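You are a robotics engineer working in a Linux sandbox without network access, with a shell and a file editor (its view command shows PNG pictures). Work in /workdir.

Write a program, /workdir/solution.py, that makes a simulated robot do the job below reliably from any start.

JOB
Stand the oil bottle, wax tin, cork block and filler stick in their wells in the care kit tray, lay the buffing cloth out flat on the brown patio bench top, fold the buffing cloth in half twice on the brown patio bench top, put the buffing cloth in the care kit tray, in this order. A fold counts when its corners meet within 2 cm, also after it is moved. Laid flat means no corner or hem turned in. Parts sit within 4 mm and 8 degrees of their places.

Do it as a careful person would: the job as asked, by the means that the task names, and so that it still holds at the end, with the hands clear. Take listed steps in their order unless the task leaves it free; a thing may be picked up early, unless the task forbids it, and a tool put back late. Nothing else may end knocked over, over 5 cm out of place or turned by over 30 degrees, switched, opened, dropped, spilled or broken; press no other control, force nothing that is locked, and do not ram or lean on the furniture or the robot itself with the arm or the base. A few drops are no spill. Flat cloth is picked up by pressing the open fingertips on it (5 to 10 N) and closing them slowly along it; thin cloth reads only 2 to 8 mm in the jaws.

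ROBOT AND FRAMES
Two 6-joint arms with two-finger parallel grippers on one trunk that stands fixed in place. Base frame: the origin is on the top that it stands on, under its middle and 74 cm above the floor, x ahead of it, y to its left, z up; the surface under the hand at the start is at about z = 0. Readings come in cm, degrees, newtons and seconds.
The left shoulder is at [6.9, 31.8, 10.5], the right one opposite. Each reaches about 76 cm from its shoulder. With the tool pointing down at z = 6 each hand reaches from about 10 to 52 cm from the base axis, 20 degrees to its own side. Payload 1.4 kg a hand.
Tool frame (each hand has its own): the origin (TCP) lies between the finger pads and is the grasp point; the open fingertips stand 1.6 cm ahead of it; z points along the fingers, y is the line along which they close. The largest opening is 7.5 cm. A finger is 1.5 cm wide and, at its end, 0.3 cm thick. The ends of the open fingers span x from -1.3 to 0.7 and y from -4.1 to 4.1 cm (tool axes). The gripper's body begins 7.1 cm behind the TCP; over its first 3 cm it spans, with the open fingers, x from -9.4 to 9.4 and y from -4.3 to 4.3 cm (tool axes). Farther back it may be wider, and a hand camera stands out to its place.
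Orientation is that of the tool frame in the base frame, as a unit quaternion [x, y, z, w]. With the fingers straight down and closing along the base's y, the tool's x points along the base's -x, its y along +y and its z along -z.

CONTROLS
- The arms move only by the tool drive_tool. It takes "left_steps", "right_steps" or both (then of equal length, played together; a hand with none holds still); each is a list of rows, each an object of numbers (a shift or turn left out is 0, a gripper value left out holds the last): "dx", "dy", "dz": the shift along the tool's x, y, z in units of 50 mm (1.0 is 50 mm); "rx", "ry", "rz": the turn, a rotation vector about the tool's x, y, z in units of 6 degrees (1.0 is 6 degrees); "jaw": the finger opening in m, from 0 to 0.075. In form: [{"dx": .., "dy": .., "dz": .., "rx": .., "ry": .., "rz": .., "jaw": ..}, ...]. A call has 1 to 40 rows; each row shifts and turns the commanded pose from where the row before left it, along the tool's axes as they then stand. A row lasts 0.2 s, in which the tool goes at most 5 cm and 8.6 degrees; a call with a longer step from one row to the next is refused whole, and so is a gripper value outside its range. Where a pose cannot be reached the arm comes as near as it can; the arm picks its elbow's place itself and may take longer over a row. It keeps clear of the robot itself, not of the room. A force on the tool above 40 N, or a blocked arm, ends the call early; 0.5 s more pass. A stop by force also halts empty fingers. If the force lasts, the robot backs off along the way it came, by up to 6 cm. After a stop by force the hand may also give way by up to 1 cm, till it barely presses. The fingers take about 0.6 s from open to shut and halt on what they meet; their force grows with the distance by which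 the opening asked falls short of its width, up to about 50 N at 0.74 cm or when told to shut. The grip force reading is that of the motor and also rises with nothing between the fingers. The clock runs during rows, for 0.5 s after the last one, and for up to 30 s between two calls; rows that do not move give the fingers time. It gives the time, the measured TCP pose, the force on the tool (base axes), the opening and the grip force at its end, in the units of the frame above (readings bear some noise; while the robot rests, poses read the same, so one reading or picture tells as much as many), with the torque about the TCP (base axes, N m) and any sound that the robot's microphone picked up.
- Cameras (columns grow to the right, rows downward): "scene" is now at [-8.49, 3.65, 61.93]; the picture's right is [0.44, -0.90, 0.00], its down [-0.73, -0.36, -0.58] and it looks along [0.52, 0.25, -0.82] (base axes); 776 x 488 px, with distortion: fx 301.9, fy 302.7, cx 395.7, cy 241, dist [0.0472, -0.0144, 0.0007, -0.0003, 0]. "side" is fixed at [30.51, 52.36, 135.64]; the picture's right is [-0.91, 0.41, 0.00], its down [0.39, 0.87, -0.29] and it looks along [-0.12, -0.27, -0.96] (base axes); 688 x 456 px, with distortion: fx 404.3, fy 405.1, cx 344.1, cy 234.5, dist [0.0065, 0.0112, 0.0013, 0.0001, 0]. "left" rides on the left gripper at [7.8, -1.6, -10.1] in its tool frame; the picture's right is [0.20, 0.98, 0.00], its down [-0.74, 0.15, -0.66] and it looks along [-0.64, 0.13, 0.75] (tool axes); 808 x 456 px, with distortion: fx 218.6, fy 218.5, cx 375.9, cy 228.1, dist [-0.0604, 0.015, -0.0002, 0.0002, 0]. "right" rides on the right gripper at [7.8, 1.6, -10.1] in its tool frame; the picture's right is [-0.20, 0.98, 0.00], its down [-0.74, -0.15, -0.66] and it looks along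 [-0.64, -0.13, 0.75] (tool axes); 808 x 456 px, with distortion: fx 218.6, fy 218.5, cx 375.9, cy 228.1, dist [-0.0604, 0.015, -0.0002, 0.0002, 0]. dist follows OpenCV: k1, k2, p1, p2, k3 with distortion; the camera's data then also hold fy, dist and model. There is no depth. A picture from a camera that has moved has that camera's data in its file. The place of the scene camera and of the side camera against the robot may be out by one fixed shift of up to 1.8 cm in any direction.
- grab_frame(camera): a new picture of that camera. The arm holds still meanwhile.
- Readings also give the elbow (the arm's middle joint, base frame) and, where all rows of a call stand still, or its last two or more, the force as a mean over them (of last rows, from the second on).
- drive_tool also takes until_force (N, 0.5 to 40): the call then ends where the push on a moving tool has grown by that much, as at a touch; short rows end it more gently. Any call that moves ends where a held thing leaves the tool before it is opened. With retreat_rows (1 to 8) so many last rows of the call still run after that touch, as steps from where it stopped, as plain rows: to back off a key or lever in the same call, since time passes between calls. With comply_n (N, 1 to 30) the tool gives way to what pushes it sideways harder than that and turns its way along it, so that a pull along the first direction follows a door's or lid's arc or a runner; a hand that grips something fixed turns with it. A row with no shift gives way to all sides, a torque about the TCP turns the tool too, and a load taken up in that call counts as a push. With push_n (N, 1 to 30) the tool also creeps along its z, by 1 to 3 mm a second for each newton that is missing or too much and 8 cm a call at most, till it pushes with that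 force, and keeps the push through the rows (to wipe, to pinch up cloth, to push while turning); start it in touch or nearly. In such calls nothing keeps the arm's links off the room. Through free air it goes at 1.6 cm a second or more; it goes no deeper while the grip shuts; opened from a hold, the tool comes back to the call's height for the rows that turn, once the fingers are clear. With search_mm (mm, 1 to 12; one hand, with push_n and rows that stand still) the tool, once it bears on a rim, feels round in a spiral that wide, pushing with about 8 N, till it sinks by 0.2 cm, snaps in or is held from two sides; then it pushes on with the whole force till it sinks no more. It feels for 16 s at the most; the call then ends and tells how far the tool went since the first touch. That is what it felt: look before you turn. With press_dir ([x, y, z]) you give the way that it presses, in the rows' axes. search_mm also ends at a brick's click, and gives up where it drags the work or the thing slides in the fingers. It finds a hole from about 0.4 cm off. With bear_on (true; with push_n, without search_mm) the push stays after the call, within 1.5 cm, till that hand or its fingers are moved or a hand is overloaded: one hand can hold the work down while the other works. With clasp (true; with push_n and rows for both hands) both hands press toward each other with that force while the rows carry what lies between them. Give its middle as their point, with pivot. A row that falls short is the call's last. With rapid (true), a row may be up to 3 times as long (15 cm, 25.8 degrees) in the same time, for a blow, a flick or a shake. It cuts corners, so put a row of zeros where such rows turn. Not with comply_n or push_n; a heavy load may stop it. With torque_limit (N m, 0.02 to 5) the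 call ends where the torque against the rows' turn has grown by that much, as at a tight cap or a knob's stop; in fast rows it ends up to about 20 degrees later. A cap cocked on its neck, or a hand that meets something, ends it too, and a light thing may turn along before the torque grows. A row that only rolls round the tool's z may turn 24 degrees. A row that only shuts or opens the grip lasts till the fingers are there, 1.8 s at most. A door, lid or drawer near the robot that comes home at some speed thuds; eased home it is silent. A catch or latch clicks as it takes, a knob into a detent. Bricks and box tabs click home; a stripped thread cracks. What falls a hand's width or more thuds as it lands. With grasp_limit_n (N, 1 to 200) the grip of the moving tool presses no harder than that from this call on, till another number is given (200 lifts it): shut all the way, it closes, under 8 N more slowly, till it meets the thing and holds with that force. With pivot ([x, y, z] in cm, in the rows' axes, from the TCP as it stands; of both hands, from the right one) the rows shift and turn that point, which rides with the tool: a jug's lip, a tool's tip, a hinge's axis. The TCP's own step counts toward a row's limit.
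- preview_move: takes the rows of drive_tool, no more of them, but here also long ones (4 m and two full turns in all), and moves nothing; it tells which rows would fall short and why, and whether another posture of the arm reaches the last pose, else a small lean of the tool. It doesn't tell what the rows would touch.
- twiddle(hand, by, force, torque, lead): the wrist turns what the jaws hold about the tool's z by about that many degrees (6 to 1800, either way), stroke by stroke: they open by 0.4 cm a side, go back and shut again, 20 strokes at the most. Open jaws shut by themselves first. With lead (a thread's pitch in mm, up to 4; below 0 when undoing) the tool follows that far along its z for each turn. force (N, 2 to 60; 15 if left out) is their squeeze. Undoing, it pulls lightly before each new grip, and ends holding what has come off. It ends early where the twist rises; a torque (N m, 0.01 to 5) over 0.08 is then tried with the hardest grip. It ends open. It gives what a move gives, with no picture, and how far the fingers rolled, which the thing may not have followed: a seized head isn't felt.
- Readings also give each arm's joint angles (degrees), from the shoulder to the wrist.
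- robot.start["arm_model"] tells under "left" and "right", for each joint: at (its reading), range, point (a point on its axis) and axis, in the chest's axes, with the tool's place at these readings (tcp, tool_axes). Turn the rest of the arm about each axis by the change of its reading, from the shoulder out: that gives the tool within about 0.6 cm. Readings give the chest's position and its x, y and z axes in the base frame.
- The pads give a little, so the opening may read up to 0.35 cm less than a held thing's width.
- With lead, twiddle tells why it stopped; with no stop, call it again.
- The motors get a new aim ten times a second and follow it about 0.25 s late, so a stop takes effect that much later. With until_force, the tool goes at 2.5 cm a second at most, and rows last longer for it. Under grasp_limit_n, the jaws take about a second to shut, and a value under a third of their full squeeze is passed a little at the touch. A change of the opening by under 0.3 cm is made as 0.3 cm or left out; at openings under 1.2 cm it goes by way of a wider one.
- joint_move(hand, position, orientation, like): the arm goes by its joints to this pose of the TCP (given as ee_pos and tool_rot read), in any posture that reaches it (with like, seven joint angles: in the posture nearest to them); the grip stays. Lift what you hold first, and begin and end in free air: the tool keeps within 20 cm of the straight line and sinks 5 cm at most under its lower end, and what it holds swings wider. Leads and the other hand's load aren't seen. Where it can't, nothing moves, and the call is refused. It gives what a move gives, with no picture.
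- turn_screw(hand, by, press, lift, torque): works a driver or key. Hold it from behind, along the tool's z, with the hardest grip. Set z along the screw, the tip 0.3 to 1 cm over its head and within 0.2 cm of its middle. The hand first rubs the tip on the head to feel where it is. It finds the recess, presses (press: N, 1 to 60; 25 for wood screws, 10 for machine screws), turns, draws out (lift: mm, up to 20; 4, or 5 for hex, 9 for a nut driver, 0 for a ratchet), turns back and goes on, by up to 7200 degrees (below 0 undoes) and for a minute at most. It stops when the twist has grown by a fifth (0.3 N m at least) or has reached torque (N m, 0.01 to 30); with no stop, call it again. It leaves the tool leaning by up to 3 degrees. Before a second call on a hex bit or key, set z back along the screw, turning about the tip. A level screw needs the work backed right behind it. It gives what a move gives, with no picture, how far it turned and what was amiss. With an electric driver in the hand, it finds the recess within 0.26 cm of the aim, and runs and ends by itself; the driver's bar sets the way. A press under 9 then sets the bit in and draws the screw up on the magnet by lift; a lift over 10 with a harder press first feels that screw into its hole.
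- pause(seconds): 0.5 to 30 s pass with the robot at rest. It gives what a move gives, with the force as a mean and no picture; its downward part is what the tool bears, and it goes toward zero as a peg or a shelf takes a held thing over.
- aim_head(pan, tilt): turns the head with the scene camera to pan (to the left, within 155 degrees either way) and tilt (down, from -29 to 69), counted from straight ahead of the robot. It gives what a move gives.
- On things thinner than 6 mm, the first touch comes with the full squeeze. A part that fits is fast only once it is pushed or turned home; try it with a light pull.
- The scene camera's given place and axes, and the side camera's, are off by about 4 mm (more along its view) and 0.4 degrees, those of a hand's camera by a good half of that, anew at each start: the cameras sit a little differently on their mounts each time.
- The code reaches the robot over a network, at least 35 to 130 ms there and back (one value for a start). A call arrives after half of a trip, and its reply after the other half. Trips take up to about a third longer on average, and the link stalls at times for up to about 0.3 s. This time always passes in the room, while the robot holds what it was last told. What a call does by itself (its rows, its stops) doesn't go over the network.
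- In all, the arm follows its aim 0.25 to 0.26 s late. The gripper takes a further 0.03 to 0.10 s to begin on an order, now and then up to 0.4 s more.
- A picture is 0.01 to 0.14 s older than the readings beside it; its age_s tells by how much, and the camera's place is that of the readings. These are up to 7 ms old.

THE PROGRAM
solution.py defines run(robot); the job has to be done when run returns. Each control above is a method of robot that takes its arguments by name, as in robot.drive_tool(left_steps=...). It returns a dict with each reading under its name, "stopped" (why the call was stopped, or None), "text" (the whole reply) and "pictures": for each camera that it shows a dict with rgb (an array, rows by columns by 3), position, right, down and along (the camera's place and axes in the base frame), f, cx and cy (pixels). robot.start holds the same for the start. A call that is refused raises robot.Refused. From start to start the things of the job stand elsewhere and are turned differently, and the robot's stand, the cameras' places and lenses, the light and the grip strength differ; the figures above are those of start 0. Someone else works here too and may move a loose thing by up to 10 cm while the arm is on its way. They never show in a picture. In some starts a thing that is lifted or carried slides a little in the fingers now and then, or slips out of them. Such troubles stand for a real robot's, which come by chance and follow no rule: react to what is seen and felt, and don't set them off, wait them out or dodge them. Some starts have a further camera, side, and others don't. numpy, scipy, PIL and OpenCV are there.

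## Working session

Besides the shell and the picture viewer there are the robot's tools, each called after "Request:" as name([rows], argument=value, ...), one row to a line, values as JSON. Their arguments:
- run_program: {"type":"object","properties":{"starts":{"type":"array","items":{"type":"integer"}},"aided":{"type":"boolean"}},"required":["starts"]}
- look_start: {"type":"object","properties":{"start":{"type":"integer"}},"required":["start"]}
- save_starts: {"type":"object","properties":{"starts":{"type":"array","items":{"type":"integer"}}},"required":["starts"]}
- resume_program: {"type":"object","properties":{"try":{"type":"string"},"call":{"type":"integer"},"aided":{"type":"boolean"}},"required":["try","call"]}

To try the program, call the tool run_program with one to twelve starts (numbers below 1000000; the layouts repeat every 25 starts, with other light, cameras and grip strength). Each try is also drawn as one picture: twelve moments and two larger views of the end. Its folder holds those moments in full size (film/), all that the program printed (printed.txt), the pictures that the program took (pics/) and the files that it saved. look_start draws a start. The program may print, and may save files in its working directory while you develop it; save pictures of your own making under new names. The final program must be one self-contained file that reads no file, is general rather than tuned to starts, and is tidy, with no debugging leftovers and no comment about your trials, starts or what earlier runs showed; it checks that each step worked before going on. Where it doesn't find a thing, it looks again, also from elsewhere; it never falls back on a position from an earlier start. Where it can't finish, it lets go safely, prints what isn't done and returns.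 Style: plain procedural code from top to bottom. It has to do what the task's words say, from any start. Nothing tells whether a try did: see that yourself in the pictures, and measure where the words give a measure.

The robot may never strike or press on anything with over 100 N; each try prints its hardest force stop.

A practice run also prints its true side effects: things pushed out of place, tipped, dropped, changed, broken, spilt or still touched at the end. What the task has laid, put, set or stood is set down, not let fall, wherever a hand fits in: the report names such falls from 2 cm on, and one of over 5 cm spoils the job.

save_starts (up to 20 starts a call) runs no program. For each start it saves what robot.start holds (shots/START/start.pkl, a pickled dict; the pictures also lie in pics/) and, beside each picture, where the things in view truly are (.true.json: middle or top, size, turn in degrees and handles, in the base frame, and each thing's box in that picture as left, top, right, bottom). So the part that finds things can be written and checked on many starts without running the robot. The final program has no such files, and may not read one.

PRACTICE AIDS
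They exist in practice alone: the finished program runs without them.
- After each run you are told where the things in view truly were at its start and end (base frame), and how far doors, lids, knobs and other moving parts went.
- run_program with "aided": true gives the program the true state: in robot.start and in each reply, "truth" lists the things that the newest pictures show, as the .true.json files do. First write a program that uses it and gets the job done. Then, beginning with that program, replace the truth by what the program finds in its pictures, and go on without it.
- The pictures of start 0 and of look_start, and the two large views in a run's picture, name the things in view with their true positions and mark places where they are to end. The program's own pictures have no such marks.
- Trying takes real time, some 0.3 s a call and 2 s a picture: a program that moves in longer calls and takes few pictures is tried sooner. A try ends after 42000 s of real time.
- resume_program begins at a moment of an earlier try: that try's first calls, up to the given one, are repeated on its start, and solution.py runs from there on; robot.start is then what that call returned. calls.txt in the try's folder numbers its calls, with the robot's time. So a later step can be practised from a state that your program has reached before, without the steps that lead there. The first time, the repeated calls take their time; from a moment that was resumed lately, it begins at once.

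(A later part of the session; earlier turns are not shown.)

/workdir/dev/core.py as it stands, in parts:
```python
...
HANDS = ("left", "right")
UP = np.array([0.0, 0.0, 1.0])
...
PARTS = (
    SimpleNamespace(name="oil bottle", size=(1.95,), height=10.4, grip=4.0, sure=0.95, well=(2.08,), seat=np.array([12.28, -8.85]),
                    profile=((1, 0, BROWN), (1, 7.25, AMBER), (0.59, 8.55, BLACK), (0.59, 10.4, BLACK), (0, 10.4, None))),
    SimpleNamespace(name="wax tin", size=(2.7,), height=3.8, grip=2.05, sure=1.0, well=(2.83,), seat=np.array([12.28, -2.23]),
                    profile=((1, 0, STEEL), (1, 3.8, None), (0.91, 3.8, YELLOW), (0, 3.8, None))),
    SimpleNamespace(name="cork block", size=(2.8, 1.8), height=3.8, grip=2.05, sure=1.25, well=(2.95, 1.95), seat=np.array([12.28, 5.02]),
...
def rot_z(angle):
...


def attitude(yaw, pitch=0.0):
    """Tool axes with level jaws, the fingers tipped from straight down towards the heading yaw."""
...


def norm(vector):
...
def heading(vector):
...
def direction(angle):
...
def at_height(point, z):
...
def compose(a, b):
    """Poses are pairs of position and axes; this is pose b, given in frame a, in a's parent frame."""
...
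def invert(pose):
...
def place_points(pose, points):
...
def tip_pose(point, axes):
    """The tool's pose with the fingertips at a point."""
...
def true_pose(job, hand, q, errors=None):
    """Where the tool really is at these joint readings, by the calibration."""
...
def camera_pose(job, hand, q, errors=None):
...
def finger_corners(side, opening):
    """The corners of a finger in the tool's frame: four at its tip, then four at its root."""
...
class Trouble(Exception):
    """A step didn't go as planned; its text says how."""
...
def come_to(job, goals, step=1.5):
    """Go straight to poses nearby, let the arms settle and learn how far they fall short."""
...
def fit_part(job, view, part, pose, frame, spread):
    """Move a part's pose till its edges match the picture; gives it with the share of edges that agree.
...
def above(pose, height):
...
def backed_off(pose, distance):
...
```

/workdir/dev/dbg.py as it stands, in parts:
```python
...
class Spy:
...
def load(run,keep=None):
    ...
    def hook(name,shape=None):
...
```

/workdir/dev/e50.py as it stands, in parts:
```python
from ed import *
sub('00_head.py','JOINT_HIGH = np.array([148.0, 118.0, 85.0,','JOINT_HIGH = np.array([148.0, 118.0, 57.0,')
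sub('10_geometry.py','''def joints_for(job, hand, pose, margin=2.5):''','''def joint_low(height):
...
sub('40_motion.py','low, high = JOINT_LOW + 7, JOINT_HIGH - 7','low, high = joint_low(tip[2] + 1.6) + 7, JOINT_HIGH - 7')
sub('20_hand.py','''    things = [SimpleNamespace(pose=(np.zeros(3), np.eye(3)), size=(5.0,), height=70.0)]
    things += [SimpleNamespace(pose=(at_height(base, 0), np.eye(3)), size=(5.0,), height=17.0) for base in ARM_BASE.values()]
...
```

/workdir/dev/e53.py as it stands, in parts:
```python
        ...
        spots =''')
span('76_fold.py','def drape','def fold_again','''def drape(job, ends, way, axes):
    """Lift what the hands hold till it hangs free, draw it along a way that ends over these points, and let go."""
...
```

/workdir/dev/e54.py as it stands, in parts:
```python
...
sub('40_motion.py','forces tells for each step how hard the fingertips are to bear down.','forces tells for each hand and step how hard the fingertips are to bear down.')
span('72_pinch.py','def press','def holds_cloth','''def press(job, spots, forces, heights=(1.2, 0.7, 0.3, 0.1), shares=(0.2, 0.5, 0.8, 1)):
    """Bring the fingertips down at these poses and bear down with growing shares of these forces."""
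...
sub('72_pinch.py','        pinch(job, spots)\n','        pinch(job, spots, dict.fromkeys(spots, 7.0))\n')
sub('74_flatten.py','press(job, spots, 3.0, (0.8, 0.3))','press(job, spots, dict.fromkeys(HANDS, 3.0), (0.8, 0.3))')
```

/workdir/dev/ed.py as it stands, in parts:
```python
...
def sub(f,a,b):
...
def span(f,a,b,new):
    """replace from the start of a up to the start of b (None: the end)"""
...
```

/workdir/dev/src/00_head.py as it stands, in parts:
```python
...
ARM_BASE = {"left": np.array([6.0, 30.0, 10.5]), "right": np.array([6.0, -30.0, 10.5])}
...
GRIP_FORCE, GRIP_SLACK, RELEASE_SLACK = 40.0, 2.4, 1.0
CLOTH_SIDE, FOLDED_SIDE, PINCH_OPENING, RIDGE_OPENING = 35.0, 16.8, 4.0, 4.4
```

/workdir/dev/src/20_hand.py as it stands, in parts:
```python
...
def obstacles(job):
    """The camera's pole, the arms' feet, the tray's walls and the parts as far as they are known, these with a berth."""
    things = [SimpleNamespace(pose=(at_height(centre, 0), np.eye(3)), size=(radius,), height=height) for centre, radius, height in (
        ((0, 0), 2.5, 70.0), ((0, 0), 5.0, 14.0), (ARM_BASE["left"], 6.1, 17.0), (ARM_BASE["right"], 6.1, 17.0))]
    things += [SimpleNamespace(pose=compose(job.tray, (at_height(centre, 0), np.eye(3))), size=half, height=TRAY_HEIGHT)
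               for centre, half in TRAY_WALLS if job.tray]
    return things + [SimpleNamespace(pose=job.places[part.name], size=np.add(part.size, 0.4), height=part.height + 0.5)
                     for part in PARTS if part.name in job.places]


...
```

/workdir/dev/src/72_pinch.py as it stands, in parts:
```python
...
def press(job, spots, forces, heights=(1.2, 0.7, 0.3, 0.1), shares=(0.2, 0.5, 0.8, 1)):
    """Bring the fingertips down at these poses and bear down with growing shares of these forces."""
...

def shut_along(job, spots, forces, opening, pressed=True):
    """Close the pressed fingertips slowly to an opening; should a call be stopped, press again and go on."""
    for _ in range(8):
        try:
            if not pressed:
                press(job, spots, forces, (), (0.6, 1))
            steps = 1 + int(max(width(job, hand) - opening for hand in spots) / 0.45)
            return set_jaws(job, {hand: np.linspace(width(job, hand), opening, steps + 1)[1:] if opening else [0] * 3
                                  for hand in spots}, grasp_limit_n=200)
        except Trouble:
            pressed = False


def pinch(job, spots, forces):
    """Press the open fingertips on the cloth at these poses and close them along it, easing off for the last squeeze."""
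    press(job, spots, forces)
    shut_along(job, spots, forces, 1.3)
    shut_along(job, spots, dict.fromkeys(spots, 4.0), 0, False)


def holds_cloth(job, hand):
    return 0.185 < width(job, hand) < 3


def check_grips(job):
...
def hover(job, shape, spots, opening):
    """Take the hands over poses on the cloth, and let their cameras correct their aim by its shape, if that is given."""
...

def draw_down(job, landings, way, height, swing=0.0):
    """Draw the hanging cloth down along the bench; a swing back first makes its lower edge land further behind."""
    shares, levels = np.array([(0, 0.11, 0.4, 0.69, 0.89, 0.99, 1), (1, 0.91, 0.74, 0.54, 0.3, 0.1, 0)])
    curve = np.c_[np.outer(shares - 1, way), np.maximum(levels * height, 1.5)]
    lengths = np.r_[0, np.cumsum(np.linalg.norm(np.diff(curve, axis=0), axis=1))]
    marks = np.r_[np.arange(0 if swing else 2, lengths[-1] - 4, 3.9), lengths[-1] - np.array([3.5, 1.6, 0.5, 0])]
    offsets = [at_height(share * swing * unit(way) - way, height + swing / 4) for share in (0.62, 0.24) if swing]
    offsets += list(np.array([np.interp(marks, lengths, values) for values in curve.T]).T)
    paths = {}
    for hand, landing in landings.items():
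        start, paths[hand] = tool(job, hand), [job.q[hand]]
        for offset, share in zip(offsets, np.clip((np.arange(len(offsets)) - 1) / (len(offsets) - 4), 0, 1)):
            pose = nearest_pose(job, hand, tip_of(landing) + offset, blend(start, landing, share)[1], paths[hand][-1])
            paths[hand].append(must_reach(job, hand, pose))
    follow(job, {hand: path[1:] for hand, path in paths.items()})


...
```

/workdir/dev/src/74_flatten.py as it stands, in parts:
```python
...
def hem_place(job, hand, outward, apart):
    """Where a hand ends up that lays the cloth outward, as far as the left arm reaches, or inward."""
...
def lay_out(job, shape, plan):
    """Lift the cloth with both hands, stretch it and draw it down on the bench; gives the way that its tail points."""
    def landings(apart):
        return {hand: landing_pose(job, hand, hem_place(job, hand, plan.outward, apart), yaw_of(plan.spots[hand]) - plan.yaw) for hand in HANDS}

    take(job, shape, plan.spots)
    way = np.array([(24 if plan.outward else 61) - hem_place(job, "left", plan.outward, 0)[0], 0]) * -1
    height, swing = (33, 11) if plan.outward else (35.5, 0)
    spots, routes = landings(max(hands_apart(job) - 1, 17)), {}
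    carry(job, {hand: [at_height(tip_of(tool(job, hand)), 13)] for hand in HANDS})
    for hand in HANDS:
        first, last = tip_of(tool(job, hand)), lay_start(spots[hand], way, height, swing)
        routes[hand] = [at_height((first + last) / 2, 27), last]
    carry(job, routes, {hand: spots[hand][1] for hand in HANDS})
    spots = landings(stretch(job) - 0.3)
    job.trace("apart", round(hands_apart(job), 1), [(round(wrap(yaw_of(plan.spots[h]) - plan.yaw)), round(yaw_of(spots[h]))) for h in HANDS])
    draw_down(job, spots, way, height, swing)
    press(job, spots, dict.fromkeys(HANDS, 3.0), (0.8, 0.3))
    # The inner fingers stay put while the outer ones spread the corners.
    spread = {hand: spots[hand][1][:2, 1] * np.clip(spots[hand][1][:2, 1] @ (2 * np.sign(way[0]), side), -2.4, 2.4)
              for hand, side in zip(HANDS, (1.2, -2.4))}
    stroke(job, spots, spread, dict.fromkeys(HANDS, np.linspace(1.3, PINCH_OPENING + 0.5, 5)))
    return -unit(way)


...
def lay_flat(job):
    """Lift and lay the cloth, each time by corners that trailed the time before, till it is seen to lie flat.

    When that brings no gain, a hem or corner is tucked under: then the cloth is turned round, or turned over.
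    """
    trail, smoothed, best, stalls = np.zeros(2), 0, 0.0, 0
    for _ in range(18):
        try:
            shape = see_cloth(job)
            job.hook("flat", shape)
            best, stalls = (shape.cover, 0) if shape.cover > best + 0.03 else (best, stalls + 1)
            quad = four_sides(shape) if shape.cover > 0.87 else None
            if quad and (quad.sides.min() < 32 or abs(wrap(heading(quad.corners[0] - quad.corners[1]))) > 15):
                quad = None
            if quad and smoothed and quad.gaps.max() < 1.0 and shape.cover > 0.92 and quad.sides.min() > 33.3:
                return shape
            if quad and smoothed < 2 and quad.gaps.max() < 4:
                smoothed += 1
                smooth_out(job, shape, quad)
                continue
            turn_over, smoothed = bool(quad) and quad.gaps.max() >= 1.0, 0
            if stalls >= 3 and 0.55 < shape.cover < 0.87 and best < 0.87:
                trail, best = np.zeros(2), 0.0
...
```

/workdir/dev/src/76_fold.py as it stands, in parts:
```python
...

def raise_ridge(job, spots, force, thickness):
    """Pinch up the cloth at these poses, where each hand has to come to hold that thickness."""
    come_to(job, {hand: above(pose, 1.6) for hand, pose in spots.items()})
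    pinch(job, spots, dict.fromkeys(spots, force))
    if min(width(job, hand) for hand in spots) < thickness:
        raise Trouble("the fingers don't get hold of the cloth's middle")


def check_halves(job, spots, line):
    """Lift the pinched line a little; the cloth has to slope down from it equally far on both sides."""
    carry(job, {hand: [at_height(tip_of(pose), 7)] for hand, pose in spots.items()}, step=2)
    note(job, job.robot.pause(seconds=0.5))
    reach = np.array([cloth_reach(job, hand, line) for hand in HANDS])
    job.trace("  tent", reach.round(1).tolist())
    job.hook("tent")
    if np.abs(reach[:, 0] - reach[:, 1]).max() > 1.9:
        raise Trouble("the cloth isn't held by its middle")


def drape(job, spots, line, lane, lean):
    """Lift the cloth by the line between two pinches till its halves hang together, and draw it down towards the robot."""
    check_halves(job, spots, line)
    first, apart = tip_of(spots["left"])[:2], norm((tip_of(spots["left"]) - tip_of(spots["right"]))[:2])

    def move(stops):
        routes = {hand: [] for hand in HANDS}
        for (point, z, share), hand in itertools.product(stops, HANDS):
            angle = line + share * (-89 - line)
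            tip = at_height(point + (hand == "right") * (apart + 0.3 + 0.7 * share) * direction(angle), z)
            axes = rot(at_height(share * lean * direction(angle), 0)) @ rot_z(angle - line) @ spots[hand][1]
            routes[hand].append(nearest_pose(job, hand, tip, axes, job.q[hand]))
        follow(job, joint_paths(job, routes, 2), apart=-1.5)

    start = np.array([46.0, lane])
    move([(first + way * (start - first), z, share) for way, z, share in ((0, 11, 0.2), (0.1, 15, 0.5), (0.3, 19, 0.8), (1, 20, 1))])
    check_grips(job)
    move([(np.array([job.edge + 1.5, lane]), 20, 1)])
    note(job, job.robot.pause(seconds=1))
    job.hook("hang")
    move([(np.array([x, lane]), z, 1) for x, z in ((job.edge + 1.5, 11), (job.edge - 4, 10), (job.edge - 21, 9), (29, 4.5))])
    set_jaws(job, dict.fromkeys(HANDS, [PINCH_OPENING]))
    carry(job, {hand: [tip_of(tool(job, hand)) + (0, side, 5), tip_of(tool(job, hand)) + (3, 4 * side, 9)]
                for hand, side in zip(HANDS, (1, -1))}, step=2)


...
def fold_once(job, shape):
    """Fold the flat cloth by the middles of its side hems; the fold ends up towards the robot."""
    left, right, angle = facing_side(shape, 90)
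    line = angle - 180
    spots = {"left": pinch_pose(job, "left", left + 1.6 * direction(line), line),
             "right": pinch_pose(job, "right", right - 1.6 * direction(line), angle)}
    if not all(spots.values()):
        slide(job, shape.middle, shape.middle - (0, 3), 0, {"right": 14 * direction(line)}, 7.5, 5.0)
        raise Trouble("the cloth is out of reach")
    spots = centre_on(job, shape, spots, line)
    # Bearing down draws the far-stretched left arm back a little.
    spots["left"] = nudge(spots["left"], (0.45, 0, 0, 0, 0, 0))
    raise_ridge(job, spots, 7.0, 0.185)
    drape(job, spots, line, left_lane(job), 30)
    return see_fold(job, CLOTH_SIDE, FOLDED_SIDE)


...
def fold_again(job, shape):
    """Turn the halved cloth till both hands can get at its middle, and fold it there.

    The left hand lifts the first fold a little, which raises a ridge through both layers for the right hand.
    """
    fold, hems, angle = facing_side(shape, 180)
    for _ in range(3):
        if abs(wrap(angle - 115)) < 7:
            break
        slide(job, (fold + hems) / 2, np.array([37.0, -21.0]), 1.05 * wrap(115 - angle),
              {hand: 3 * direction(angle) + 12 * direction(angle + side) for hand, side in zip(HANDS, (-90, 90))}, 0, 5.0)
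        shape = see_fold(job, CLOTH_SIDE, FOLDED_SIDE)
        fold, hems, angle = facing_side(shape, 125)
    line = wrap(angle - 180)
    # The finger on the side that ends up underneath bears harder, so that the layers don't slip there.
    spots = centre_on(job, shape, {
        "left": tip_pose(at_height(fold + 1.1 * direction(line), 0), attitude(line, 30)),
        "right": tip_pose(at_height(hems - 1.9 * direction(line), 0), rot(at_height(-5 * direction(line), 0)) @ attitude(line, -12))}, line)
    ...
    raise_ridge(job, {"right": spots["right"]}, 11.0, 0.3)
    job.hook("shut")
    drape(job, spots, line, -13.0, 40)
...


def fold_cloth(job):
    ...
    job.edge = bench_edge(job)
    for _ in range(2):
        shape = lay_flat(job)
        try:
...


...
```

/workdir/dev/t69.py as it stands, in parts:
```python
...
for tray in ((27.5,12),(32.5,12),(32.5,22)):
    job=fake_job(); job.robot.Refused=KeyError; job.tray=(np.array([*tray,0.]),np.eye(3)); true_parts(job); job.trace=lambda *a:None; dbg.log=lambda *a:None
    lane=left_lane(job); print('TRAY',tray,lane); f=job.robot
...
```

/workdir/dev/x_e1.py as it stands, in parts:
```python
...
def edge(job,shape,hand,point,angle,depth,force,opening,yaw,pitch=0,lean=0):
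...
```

```bash
cd /workdir/dev; cp -r src src_bak_144; cat ed.py; python3 - <<'E'
from ed import *
sub('20_hand.py','(ARM_BASE["left"], 6.1, 17.0), (ARM_BASE["right"], 6.1, 17.0)','(ARM_BASE["left"], 7.4, 17.0), (ARM_BASE["right"], 7.4, 17.0)')
sub('72_pinch.py','def shut_along(job, spots, forces, opening, pressed=True):','def shut_along(job, spots, forces, opening, pressed=True, squeeze=200):')
sub('72_pinch.py','for hand in spots}, grasp_limit_n=200)','for hand in spots}, grasp_limit_n=squeeze)')
span('72_pinch.py','def pinch(job, spots, forces):','def holds_cloth','''def pinch(job, spots, forces, gathered=1.3, squeeze=200):
    """Press the open fingertips on the cloth at these poses and close them along it, easing off for the last squeeze."""
    press(job, spots, forces)
    shut_along(job, spots, forces, gathered)
    shut_along(job, spots, dict.fromkeys(spots, 4.0), 0, False, squeeze)


''')
span('72_pinch.py','def draw_down(','    lengths = np.r_[0','''def draw_down(job, landings, way, height, swing=0.0, profile=SWOOP):
    """Draw the hanging cloth down along the bench; a swing back first makes its lower edge land further behind."""
    shares, levels = np.array(profile)
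    curve = np.c_[np.outer(shares - 1, way), np.maximum(levels * height, 1.5)]
''')
sub('00_head.py','CLOTH_SIDE, FOLDED_SIDE, PINCH_OPENING, RIDGE_OPENING = 35.0, 16.8, 4.0, 4.4','''CLOTH_SIDE, FOLDED_SIDE, PINCH_OPENING, RIDGE_OPENING, WIDE_OPENING = 35.0, 16.8, 4.0, 4.4, 7.4
# How hanging cloth is brought down, in shares of the way and of the height: onto the bench, or over its edge.
SWOOP = (0, 0.11, 0.4, 0.69, 0.89, 0.99, 1), (1, 0.91, 0.74, 0.54, 0.3, 0.1, 0)
DRAG = (0, 0, 0.14, 0.55, 0.84, 1), (1, 0.3, 0.275, 0.22, 0.08, 0)''')
sub('74_flatten.py','''    way = np.array([(24 if plan.outward else 61) - hem_place(job, "left", plan.outward, 0)[0], 0]) * -1
    height, swing = (33, 11) if plan.outward else (35.5, 0)
''','''    start, height, swing, profile = (24, 33, 11, SWOOP) if plan.outward else (job.edge + 1.5, 36.5, 0, DRAG)
    way = np.array([hem_place(job, "left", plan.outward, 0)[0] - start, 0])
''')
sub('74_flatten.py','    draw_down(job, spots, way, height, swing)\n','    check_grips(job)\n    draw_down(job, spots, way, height, swing, profile)\n')
sub('74_flatten.py','if quad and smoothed and quad.gaps.max() < 1.0','if quad and quad.gaps.max() < 1.0')
span('76_fold.py','def raise_ridge(','def check_halves','''def raise_ridge(job, spots, force, *grip):
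    """Pinch up the cloth at these poses."""
    come_to(job, {hand: above(pose, 1.6) for hand, pose in spots.items()})
    pinch(job, spots, dict.fromkeys(spots, force), *grip)
    if not all(holds_cloth(job, hand) for hand in spots):
        raise Trouble("the fingers don't get hold of the cloth's middle")


''')
sub('76_fold.py','raise_ridge(job, spots, 7.0, 0.185)','raise_ridge(job, spots, 7.0)')
span('76_fold.py','    # The finger on the side that ends up underneath','    job.hook("shut")','''    # Bearing down hard shifts the hands a little towards the robot.
    ahead = 0.25 * direction(line + 90)
    spots = {"left": tip_pose(at_height(fold + ahead + 1.1 * direction(line), 0), attitude(line, 30)),
             "right": tip_pose(at_height(hems + ahead - 2.4 * direction(line), 0), attitude(line, -12))}
    hover(job, shape, spots, WIDE_OPENING)
    raise_ridge(job, spots, 20.0, 1.6, 8)
''')
sub('76_fold.py','''    The left hand lifts the first fold a little, which raises a ridge through both layers for the right hand.
''','''    It takes wide jaws, pressed hard, to raise a ridge of both layers, and a light grip not to squeeze the inner one out.
''')
sub('76_fold.py','    for _ in range(2):\n        shape = lay_flat(job)','    for _ in range(5):\n        shape = lay_flat(job)')
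sub('74_flatten.py','range(18)','range(30)')
E
python3 build.py; sed -i "s/job=fake_job(); job.robot.Refused=KeyError;/job=fake_job(); job.aim={h:np.zeros(3) for h in HANDS}; job.edge=tray[0]+28.5; job.robot.Refused=KeyError;/" t69.py; python3 t69.py 2>&1 | tail -30
```

```text
"""edit helpers"""
def sub(f,a,b):
    f='/workdir/dev/src/'+f if '/' not in f else f
    s=open(f).read(); assert s.count(a)>=1,(f,a); open(f,'w').write(s.replace(a,b))
def span(f,a,b,new):
    """replace from the start of a up to the start of b (None: the end)"""
    f='/workdir/dev/src/'+f if '/' not in f else f
    s=open(f).read(); i=s.index(a); j=s.index(b,i+1) if b else len(s); open(f,'w').write(s[:i]+new+s[j:])
TRAY (27.5, 12) -6.800000000000001
  smooth calls 18 t 36 gap 5.3 clear [-0.9  2.3] tilt [37. 29.] [48.77 -6.25 -4.46] [ 21.8  -40.85  -0.1 ]
Traceback (most recent call last):
  File "/workdir/dev/t69.py", line 14, in <module>
    s=core.fold_once(job,flat); rep('fold1'); s=core.fold_again(job,s); rep('fold2'); job.trace=print; core.stow(job,s); rep('stow')
  File "/workdir/dev/core.py", line 1996, in fold_once
    raise Trouble("the cloth is out of reach")
core.Trouble: the cloth is out of reach

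TRAY (32.5, 12) -6.800000000000001
  smooth calls 18 t 36 gap 5.2 clear [-0.9  2.3] tilt [38. 29.] [48.88 -6.44 -4.35] [ 21.8  -40.85  -0.1 ]
  fold1 calls 14 t 82 gap 13.9 clear [1.8 3.1] tilt [60. 35.] [37.15 -5.61 -2.43] [ 38.19 -37.49  -1.4 ]
  fold2 calls 18 t 145 gap 3.3 clear [-4.7 -0.9] tilt [69. 41.] [28.85 -6.18 -8.83] [ 39.37 -29.39  -4.65]
  stow calls 15 t 188 gap 18.9 clear [0.9 3.7] tilt [30. 30.] [27.84 -5.48 -1.89] [ 32.52 -18.79  -0.86]
TRAY (32.5, 22) -3.0
  smooth calls 18 t 36 gap 6.1 clear [0.2 1.4] tilt [30. 29.] [49.07 -2.75 -3.8 ] [ 23.36 -35.34  -0.09]
  fold1 calls 14 t 80 gap 12.7 clear [2.2 3.1] tilt [56. 35.] [37.25 -2.14 -2.16] [ 38.24 -33.82  -1.34]
  fold2 calls 18 t 143 gap 3.3 clear [-4.7 -0.9] tilt [69. 41.] [28.84 -6.18 -8.83] [ 39.37 -29.39  -4.65]
  stow calls 15 t 186 gap 27.9 clear [1.1 3.3] tilt [30. 30.] [27.8   4.37 -1.3 ] [28.58 -4.45 -1.15]
```

```bash
cd /workdir; head -40 runs/117_start144/log.txt | cut -c1-200; cat dev/src/60_part_sight.py
```

```text
tray [-0.  0.  0.]
known oil bottle 0.38 -0.01
spot oil bottle False 1.22
known wax tin 0.44 0.19
spot wax tin False 1.39
known cork block 0.39 0.02
spot cork block False 1.75
known filler stick 0.47 0.01
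spot filler stick False 1.49
plan oil bottle True left 4.8 12 72 3.9 [45.69 33.68  0.  ] [-0.  0.  1.]
hover 0.68 [-0.51  0.73  0.06]
held [0.31 0.5  0.54 0.48] [-0.36  0.26 -0.45] [-0.86  0.11  0.15]
held [0.28 0.38 0.35 0.52] [ 1.25  0.02 -0.51] [-0.01 16.6  -0.34]
off [-0.57  1.02  4.91] [   0.11    2.39 -119.09]
off [-0.04 -0.58  3.61] [   0.79   -1.04 -118.89]
off [0.35 0.19 2.98] [   0.7    -2.33 -119.66]
off [-0.01  0.01  3.06] [  -2.72    0.18 -118.8 ]
down [-0.13  0.32  0.61]
down [-0.13  0.32  0.61]
down [-0.13  0.32  0.61]
down [-0.12  0.27  0.58]
tray [ 0.54 -0.75  0.  ]
known oil bottle 0.48 -0.03
known oil bottle 0.48 -0.03
spot oil bottle False 0.58
spot oil bottle True 0.8
known wax tin 0.71 0.68
known cork block 0.95 0.79
known filler stick 0.87 0.66
known oil bottle 0.42 -0.01
known oil bottle 0.42 -0.01
spot oil bottle False 0.6
spot oil bottle True 0.77
known oil bottle 0.45 -0.12
known oil bottle 0.46 -0.12
spot oil bottle False 0.58
spot oil bottle True 0.71
TROUBLE the oil bottle isn't in sight
tray [-0.02 -0.    0.  ]
known oil bottle 0.45 -0.03
# --------------------------------------------------------------------------- seeing the parts


def band_normals(part, band, normals):
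    """The normals of one band of a part's profile, for the normals of its outline."""
    (share, z, _), (next_share, next_z, _) = part.profile[band:band + 2]
    out, up = unit((next_z - z, (share - next_share) * part.size[-1]))
    return np.c_[normals * out, np.full(len(normals), up)]


def part_surface(part):
    """Points on a part's coloured bands, with their normals, bands and colours."""
    ring, normals = outline(part.size, spacing=1.0)
    patches = []
    for band, ((share, z, colour), (next_share, next_z, _)) in enumerate(zip(part.profile, part.profile[1:])):
        for t in (0.2, 0.5, 0.8) * (colour is not None):
            points = np.c_[ring * (share + t * (next_share - share)), np.full(len(ring), z + t * (next_z - z))]
            patches.append((points, band_normals(part, band, normals), np.full(len(ring), band), [colour] * len(ring)))
    return [np.concatenate(column) for column in zip(*patches)]


def part_edges(part, eye):
    """Points and tangents of the edges of a part that show to an eye in its own frame."""
    ring, normals = outline(part.size, spacing=0.3)
    points, tangents, below = [], [], np.tile(-UP, (len(ring), 1))
    for band, ((share, z, _), (next_share, next_z, _)) in enumerate(zip(part.profile, part.profile[1:])):
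        level, above = np.c_[ring * share, np.full(len(ring), z)], band_normals(part, band, normals)
        sight = (eye - level) / norm(eye)
        shows = np.maximum((sight * below).sum(1), (sight * above).sum(1)) > 0.15
        points.append(level[shows])
        tangents.append(np.c_[-normals[:, 1], normals[:, 0], np.zeros(len(ring))][shows])
        below = above
        if next_share != share:
            continue
        if len(part.size) == 2:
            sides = [signs * part.size for signs in np.array([(1, 1), (1, -1), (-1, 1), (-1, -1)])
                     if np.any(signs * eye[:2] > np.add(part.size, 1))]
        else:
            angle = math.degrees(math.acos(min(1.0, share * part.size[0] / norm(eye[:2]))))
            sides = [share * part.size[0] * direction(heading(eye) + way * angle) for way in (1, -1) if angle > 40]
        for side in sides:
            points.append(np.array([at_height(side, height) for height in np.arange(z + 0.3, next_z - 0.2, 0.3)]))
            tangents.append(np.tile(UP, (len(points[-1]), 1)))
    return np.concatenate(points), np.concatenate(tangents)


def log_colours(view, sigma):
    """Brightness, red over green and green over blue, as logarithms."""
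    r, g, b = cv2.split(np.log(smooth(view, sigma) + 10))
    return cv2.merge([(r + 2 * g + b) / 4, r - g, g - b])


def bench_colours(job, view):
    """The picture's colours against those of the bare bench in it."""
    image = log_colours(view, 0.7)
    ground = grid_points((16, 54), (-45, 38), 1.5).reshape(-1, 3)
    pixels = project(view, ground[~inside(np.add(TRAY_HALF, 3), (0, 0), place_points(invert(job.tray), ground))])
    colours = sample(image, pixels[visible(view, pixels)])
    return image - np.median(colours, axis=0)


def ground_level(job, points):
    """The height of what lies under points: the bench, the tray's floor, its rack or its walls."""
    local = place_points(invert(job.tray), points)
    return np.select([inside(BAY_HALF, BAY_CENTRE, local), inside(RACK_HALF, RACK_CENTRE, local), inside(TRAY_HALF, (0, 0), local)],
                     [TRAY_FLOOR, RACK_TOP, TRAY_HEIGHT], 0.0)


def in_sight(job, view, points):
    """Which points show in a picture, hidden neither by the hand nor by the tray."""
    eye, level = view.pose[0], ground_level(job, points)
    at_rim = eye + (points - eye) * ((TRAY_HEIGHT - eye[2]) / np.minimum(points[..., 2:] - eye[2], -1e-3))
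    clear = (points[..., 2] > TRAY_HEIGHT) | ((ground_level(job, at_rim) == level) & ((points[..., 2] > level) | (level < 1)))
    return visible(view, project(view, points)) & clear


def likeness(job, view, image, part, origins, axes, stride):
    """How much more the picture looks like the part than like the bench (-1 to 1), with the part at each origin."""
    points, normals, bands, colours = (column[::stride] for column in part_surface(part))
    points, normals = points @ axes.T + origins[:, None], normals @ axes.T
    sight = view.pose[0] - points
    shows = ((sight * normals).sum(-1) > 0.25 * np.linalg.norm(sight, axis=-1)) & in_sight(job, view, points)
    shade, colours, loose = 1 - np.maximum(normals[:, 2:], 0), colours[:, :3], colours[:, 3:]
    spread = loose * ((0.14, 0.06, 0.08) + shade * (0.14, 0.02, 0.02) + np.abs(colours) * (0, 0.15, 0.25))
    seen = sample(image, project(view, points))
    match = np.exp(-0.5 * (((seen - colours - shade * SHADE) / spread) ** 2).sum(-1))
    match -= np.exp(-0.5 * ((seen / (0.14, 0.05, 0.06)) ** 2).sum(-1))
    return np.mean([(match * shows)[:, bands == band].sum(1) / (shows[:, bands == band].sum(1) + 0.5)
                    for band in set(bands)], axis=0)


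def fit_part(job, view, part, pose, frame, spread):
    """Move a part's pose till its edges match the picture; gives it with the share of edges that agree.

    spread tells how far it may be shifted along and turned about each axis of the frame.
    """
    image, local, spread = smooth(view, 0.7), compose(invert(frame), pose), np.array(spread)

    def moved(change):
        return compose(frame, compose((change[:3], rot(change[3:])), local))

    points, tangents = part_edges(part, place_points(invert(pose), view.pose[0]))
    along = project(view, place_points(pose, points + 0.02 * tangents)) - project(view, place_points(pose, points))
    across = 1.5 * along[:, ::-1] * (1, -1) / np.linalg.norm(along, axis=1)[:, None]
    tries = np.random.default_rng(0).normal(0, 1.2, (1500, 6)) * np.linspace(0, 1, 1500)[:, None] ** 0.2
    world = np.array([place_points(moved(change * spread), points) for change in tries])
    pixels = project(view, world)
    steps = np.linalg.norm(sample(image, pixels + across) - sample(image, pixels - across), axis=-1)
    scores = (np.tanh(steps / 25) * in_sight(job, view, world)).mean(1) - 0.004 * (tries ** 2).sum(1)
    fits = []
    for change in tries[np.argsort(-scores)[:4]] * spread:
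        for reach in (4, 3, 2):
            pose = moved(change)
            points, tangents = part_edges(part, place_points(invert(pose), view.pose[0]))
            world, tangents = place_points(pose, points), tangents @ pose[1].T
            shows = in_sight(job, view, world)
            found, pixels, across = find_edges(view, image, world, tangents, np.cross(tangents, view.pose[0] - world), shows, reach)

            def misfit(x):
                off = ((project(view, place_points(moved(x), points[found])) - pixels) * across).sum(1)
                return np.r_[off / np.hypot(1, 2 * off / reach), 2 * x / spread]

            fit = least_squares(misfit, change, max_nfev=8)
            change = fit.x
        fits.append((moved(change), np.count_nonzero(np.abs(fit.fun[:-6]) < 0.6) / max(30, shows.sum())))
    return max(fits, key=lambda fit: fit[1])


def part_hull(part):
    """Points all round a part, in its own frame."""
    ring = outline(np.add(part.size, 0.2), spacing=1.0)[0]
    return np.array([at_height(point, z) for point in ring for z in np.linspace(0, part.height, 4)])


def hide_part(view, part, pose):
    """Mark the pixels that a part covers."""
    pixels = project(view, place_points(pose, part_hull(part)))
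    view.hidden = cv2.fillConvexPoly(view.hidden.astype(np.uint8), cv2.convexHull(pixels.astype(np.int32)), 1) > 0


def lying_pose(part, middle, yaw):
    """The pose of a round part that lies over this point of the ground, its top towards a heading."""
    axes = rot_z(yaw) @ rot_y(90)
    return middle + part.size[0] * UP - axes[:, 2] * part.height / 2, axes


def spot_part(job, view, part, lying=False):
    """The pose of a part anywhere in a picture, standing or lying, or None."""
    image, guesses = bench_colours(job, view), []
    ground = grid_points((16, 64), (-50, 54), 0.6).reshape(-1, 3)
    ground[:, 2] = ground_level(job, ground)
    ground = ground[ground[:, 2] < TRAY_HEIGHT]
    for other in PARTS:
        if other is not part and other.name in job.places and is_seated(job, other):
            ground = ground[np.linalg.norm(ground - job.places[other.name][0], axis=1) > 3.5]
    for yaw in range(0, 360, 15) if lying else range(0, 180, 12 if len(part.size) == 2 else 180):
        offset, axes = lying_pose(part, np.zeros(3), yaw) if lying else (0, rot_z(yaw))
        near = ground[np.argsort(-likeness(job, view, image, part, ground + offset, axes, 7))[:60]] + offset
        near = (near[:, None] + grid_points((-0.2, 0.2), (-0.2, 0.2), 0.2).reshape(-1, 3)).reshape(-1, 3)
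        scores = likeness(job, view, image, part, near, axes, 1)
        guesses += [(scores[k], (near[k], axes)) for k in np.argsort(-scores)[:200]]
    guesses.sort(key=lambda guess: -guess[0])
    fits = []
    while guesses and len(fits) < 3:
        score, pose = guesses[0]
        middle = place_points(pose, UP * part.height / 2)
        pose, agreement = fit_part(job, view, part, pose, (middle, np.eye(3)), (0.25, 0.25, 0.05, 0.3, 0.3, 5))
        fits.append((score + agreement, pose))
        guesses = [guess for guess in guesses if norm(guess[1][0] - pose[0]) > 2]
    score, pose = max(fits, key=lambda fit: fit[0])
    job.trace("spot", part.name, lying, round(score, 2))
    return pose if score > part.sure else None
```

```bash
cd /workdir/dev; cat > t90.py <<'E'
from dbg import *
job,V=load('117_start144')
for i,v in enumerate(V[:24]): print(i,v.cam,v.call,v.reading['left_width'],[ (t['centre'],t.get('tilt'),t.get('foot_top_z')) for n,t in v.truth.items() if 'bottle' in n])
print([t for n,t in V[15].truth.items() if 'bottle' in n])
ims=[V[i].rgb for i in (13,14,15,16,19,20)]
ims=[cv2.resize(i,(808,456)) for i in ims]
cv2.imwrite('m1.png',cv2.cvtColor(np.vstack([np.hstack(ims[k:k+2]) for k in (0,2,4)]),cv2.COLOR_RGB2BGR))
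E
python3 t90.py
```

```text
0 scene 4 7.51 [([45.1, 33.7, 5.2], 0, [0.0, 10.4])]
1 left 7 7.51 [([45.1, 33.7, 5.2], 0, [0.0, 10.4])]
2 left 10 7.51 [([45.1, 33.7, 5.2], 0, [0.0, 10.4])]
3 left 13 7.51 [([45.1, 33.7, 5.2], 0, [0.0, 10.4])]
4 left 16 7.51 [([45.1, 33.7, 5.2], 0, [0.0, 10.4])]
5 left 19 7.51 [([45.1, 33.7, 5.2], 0, [0.0, 10.4])]
6 right 23 7.51 [([45.1, 33.7, 5.2], 0, [0.0, 10.4])]
7 right 26 7.51 [([45.1, 33.7, 5.2], 0, [0.0, 10.4])]
8 right 29 7.51 [([45.1, 33.7, 5.2], 0, [0.0, 10.4])]
9 right 32 7.51 [([45.1, 33.7, 5.2], 0, [0.0, 10.4])]
10 right 35 7.51 [([45.1, 33.7, 5.2], 0, [0.0, 10.4])]
11 scene 37 7.51 [([45.1, 33.7, 5.2], 0, [0.0, 10.4])]
12 left 41 6.29 [([45.1, 33.7, 5.2], 0, [0.0, 10.4])]
13 left 48 3.63 [([44.7, 33.7, 6.8], 1, [1.6, 12.0])]
14 left 50 3.63 [([34.6, 13.9, 8.3], 36, [2.5, 14.1])]
15 left 52 3.63 [([45.2, 7.8, 7.8], 52, [2.5, 13.1])]
16 left 55 3.63 [([46.2, 6.5, 7.1], 70, [2.8, 11.4])]
17 left 58 3.63 [([46.6, 6.2, 6.6], 75, [2.7, 10.6])]
18 left 61 3.63 [([46.7, 6.0, 6.3], 79, [2.6, 9.9])]
19 scene 67 4.92 [([46.6, 6.3, 4.8], 105, [0.8, 8.8])]
20 scene 69 4.92 [([46.6, 6.3, 4.8], 105, [0.8, 8.8])]
21 scene 71 4.92 [([46.6, 6.3, 4.8], 105, [0.8, 8.8])]
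22 scene 73 4.92 [([46.6, 6.3, 4.8], 105, [0.8, 8.8])]
23 scene 75 4.92 [([46.6, 6.3, 4.8], 105, [0.8, 8.8])]
[{'name': 'worktop oil bottle', 'centre': [45.2, 7.8, 7.8], 'size': [3.9, 3.9, 10.4], 'yaw': 66.0, 'tilt': 52, 'foot_top_z': [2.5, 13.1]}]
```

View /workdir/dev/m1.png

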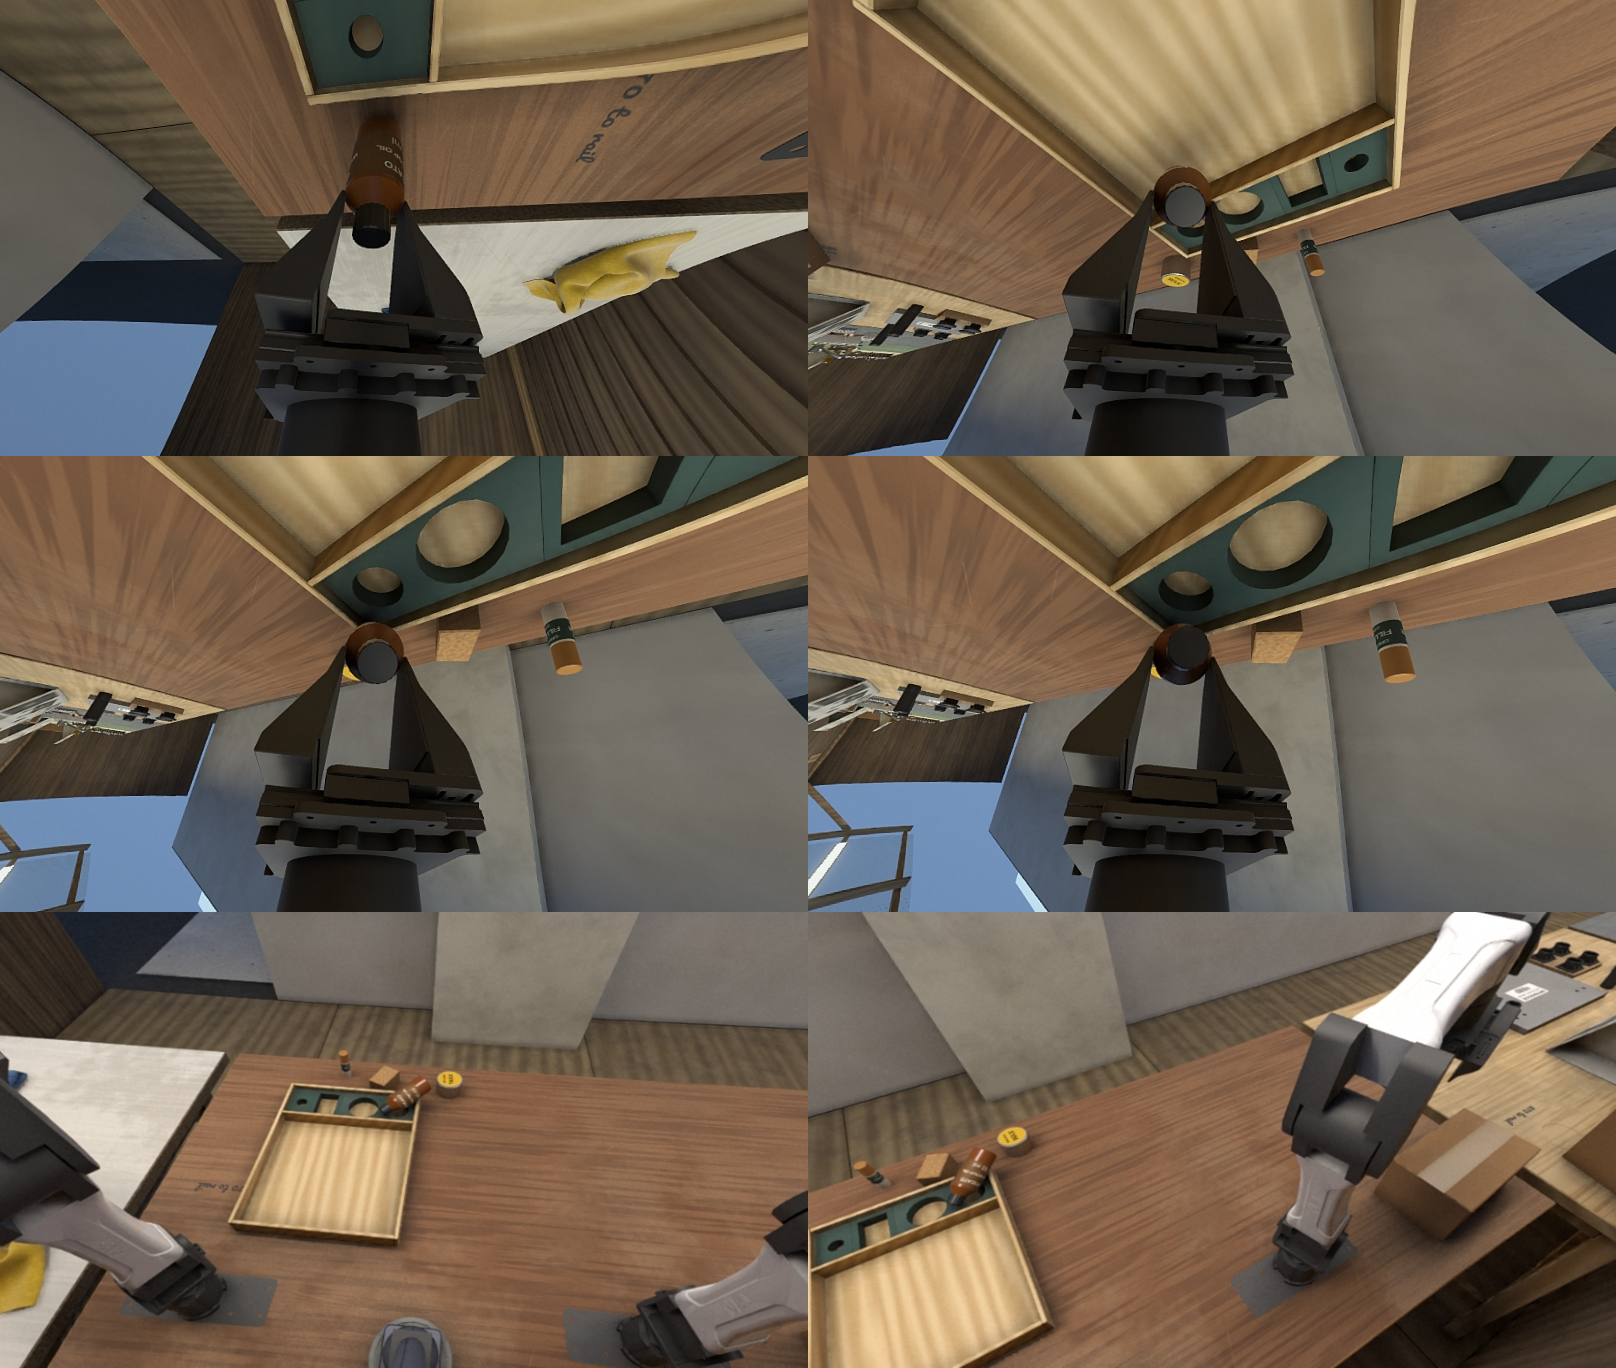

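```bash
cd /workdir/dev; cat > t91.py <<'E'
from dbg import *
import glob
for f in sorted(glob.glob('/workdir/runs/*/views.pkl')):
    run=f.split('/')[3]
    try: job,V=pickle.load(open(f,'rb'))
    except Exception as e: continue
    if not hasattr(job,'errors') or not V or not hasattr(V[0],'truth'): continue
    out=[]
    for part in PARTS:
        seq=[]
        for v in V:
            if v.cam=='scene': 
                if seq: out.append((part.name[:3],seq)); seq=[]
                continue
            w=v.reading[v.cam+'_width']; t=[t for n,t in v.truth.items() if n.endswith(part.name)]
            if not t or v.reading[v.cam+'_gripper_force']<8: continue
            t=t[0]; P=true_pose(job,v.cam,v.arms[v.cam]); d=np.array(t['centre'])-P[0]
            if norm(d)<5 and w>1.2: seq.append((round(float(d[2]),1),t['tilt']))
    s=[(n,q) for n,q in out if max(t for z,t in q)>8 or np.ptp([z for z,t in q])>.55]
    if out: print(run,len(out),s)
E
python3 t91.py | cut -c1-260 | tail -75
```

```text
Traceback (most recent call last):
  File "/workdir/dev/t91.py", line 15, in <module>
    w=v.reading[v.cam+'_width']; t=[t for n,t in v.truth.items() if n.endswith(part.name)]
      ~~~~~~~~~^^^^^^^^^^^^^^^^
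KeyError: 'side_width'
```

```bash
cd /workdir/dev; sed -i "s/if v.cam=='scene': /if v.cam not in HANDS: /" t91.py; python3 t91.py | cut -c1-230 > /tmp/o.txt; wc -l /tmp/o.txt; awk '{s+=$2} END{print s}' /tmp/o.txt; grep -v '\[\]$' /tmp/o.txt
```

```text
66 /tmp/o.txt
307
029_start19 5 [('cor', [(-1.6, 0), (-2.3, 1)])]
030_start0 6 [('cor', [(-1.9, 1), (-1.3, 1), (-1.4, 1), (-1.4, 1)])]
031_start0 6 [('cor', [(-2.2, 1), (-1.5, 1), (-1.5, 1), (-1.5, 2), (-1.5, 1), (-1.4, 1), (-1.6, 4), (-1.4, 4), (-1.5, 4), (-1.4, 3), (-1.5, 4), (-1.5, 3), (-1.4, 3), (-1.4, 3), (-1.5, 4), (-1.4, 3), (-1.4, 3), (-1.4, 3)]), ('cor',
031_start11 6 [('oil', [(-0.2, 0), (-0.4, 2), (-0.7, 1), (-0.7, 1), (-0.8, 0), (-0.7, 1), (-0.8, 1)]), ('cor', [(-2.5, 1), (-3.1, 4), (-3.0, 4)]), ('cor', [(-1.5, 1), (-2.0, 3), (-1.9, 4), (-1.9, 3), (-1.8, 4), (-1.9, 0), (-2.0, 1
032_start4 9 [('oil', [(-2.3, 0), (-2.4, 14), (-2.2, 16), (-2.1, 16), (-2.0, 15), (-1.9, 1)]), ('oil', [(-0.2, 1), (0.1, 17), (-0.0, 17), (-0.2, 17), (-0.1, 17), (0.2, 18), (-0.1, 17), (-0.0, 17), (-0.2, 17), (0.0, 18), (-0.1, 17)
033_start5 5 [('cor', [(-2.0, 2), (-3.1, 1), (-3.0, 1), (-3.2, 1), (-3.2, 0)])]
042_start103 4 [('cor', [(-2.3, 0), (-1.9, 3), (-1.8, 3), (-1.9, 2), (-1.8, 1), (-1.7, 1)])]
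042_start107 5 [('oil', [(0.1, 0), (-0.8, 1), (-0.7, 1), (-0.8, 2), (-0.8, 2), (-0.8, 2)])]
042_start110 6 [('fil', [(-2.3, 2), (-2.2, 1), (-1.9, 8), (-2.1, 8), (-2.0, 9)])]
042_start111 6 [('cor', [(-2.0, 0), (-2.6, 2)])]
115_start125 5 [('cor', [(-2.0, 0), (-1.5, 0), (-1.4, 1), (-1.4, 3), (-1.4, 2)])]
115_start132 5 [('wax', [(-1.4, 1), (-2.3, 0)])]
115_start133 5 [('oil', [(-0.5, 1), (-1.0, 1), (-0.9, 2), (-1.1, 1), (-1.0, 2), (-1.1, 2)])]
115_start135 6 [('wax', [(-2.2, 0), (-1.4, 0)])]
115_start136 6 [('wax', [(-2.2, 1), (-1.7, 0), (-1.6, 0), (-1.6, 0), (-1.7, 1), (-1.7, 1)]), ('cor', [(-1.5, 0), (-2.1, 1)]), ('cor', [(-1.9, 1), (-1.6, 1), (-1.4, 2), (-1.4, 1), (-1.3, 2)])]
117_start137 6 [('wax', [(-2.2, 1), (-2.8, 1), (-2.7, 1), (-2.6, 1), (-2.6, 0)])]
117_start141 5 [('wax', [(-2.0, 0), (-1.4, 3)])]
117_start143 5 [('wax', [(-2.1, 0), (-1.4, 1), (-1.5, 2), (-1.4, 0), (-1.4, 1)])]
117_start144 1 [('oil', [(-3.5, 1), (-3.3, 36), (-2.7, 52), (-2.0, 70), (-1.9, 75), (-1.7, 79)])]
```

```bash
cd /workdir/dev; cat > t92.py <<'E'
from dbg import *
import glob
part=PARTS[0]
def grip_truth(job,v):
    t=[t for n,t in v.truth.items() if n.endswith(part.name)][0]; return t
for run in ['117_start144','032_start4','115_start133','117_start137','117_start138','115_start126','117_start140']:
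    job,V=load(run,lambda v:v.cam in HANDS and v.reading[v.cam+'_gripper_force']>8 and abs(v.reading[v.cam+'_width']-3.7)<.25 and v.call<75)
    job.places={}
    for v in V[:2]:
        h=v.cam; frame=true_pose(job,h,v.arms[h]); t=grip_truth(job,v)
        v.pose=camera_pose(job,h,v.q)
        if v is V[0]:
            # nominal grip: upright, on the pads
            pad=frame[1]@(-.3,0,.7); low=(finger_corners(1,0)@frame[1].T)[:,2].min()
            grip=compose(invert(frame),(frame[0]+np.array([pad[0],pad[1],low-part.grip]),np.eye(3)))
        pads=backed_off(frame,-.5)[0],rot_z(heading(frame[1][:,1])-90)
        print(run,v.call,'true dz',round(t['centre'][2]-place_points(compose(frame,grip),UP*5.2)[2],1),'tilt',t['tilt'])
        for name,ch,spread in (('base',(0,0),(0.3,0.18,0.3,1.2,1.5,1)),('z.9',(0,0),(0.2,0.15,0.9,0.8,1.5,1)),('z1.8',(0,0),(0.2,0.15,1.8,0.8,1.5,1)),('low',(-2.5,0),(0.3,0.15,.7,0.8,3,1)),('t12',(0,0),(0.2,0.15,0.2,0.8,12,1)),('zt',(-1.5,0),(0.3,0.15,1.2,0.8,20,1))):
            P0=above(compose(frame,grip),ch[0]); P,a=fit_part(job,v,part,P0,pads,spread)
            print('     ',name,round(a,2),'dz',round(place_points(P,UP*5.2)[2]-place_points(compose(frame,grip),UP*5.2)[2],1),'tilt',round(math.degrees(math.acos(min(1,P[1][2,2])))))
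E
python3 t92.py
```

```text
117_start144 48 true dz -3.1 tilt 1
      base 0.46 dz -0.0 tilt 1
      z.9 0.55 dz -1.2 tilt 1
      z1.8 0.58 dz -3.3 tilt 1
      low 0.58 dz -3.3 tilt 2
      t12 0.46 dz 0.6 tilt 17
      zt 0.59 dz -3.3 tilt 2
117_start144 50 true dz -2.8 tilt 36
      base 0.3 dz -0.4 tilt 1
      z.9 0.38 dz -1.4 tilt 2
      z1.8 0.31 dz -1.5 tilt 2
      low 0.32 dz -3.3 tilt 2
      t12 0.61 dz 0.5 tilt 19
      zt 0.39 dz -2.3 tilt 46Traceback (most recent call last):
  File "/workdir/dev/t92.py", line 7, in <module>
    job,V=load(run,lambda v:v.cam in HANDS and v.reading[v.cam+'_gripper_force']>8 and abs(v.reading[v.cam+'_width']-3.7)<.25 and v.call<75)
          ~~~~^^^^^^^^^^^^^^^^^^^^^^^^^^^^^^^^^^^^^^^^^^^^^^^^^^^^^^^^^^^^^^^^^^^^^^^^^^^^^^^^^^^^^^^^^^^^^^^^^^^^^^^^^^^^^^^^^^^^^^^^^^^^^^
  File "/workdir/dev/dbg.py", line 42, in load
    job,V=pickle.load(open(f'/workdir/runs/{run}/views.pkl','rb')); V=[v for v in V if not keep or keep(v)]; job.trace=print
                                                                                                   ~~~~^^^
  File "/workdir/dev/t92.py", line 7, in <lambda>
    job,V=load(run,lambda v:v.cam in HANDS and v.reading[v.cam+'_gripper_force']>8 and abs(v.reading[v.cam+'_width']-3.7)<.25 and v.call<75)
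                                                                                                                                  ^^^^^^
AttributeError: 'types.SimpleNamespace' object has no attribute 'call'
```

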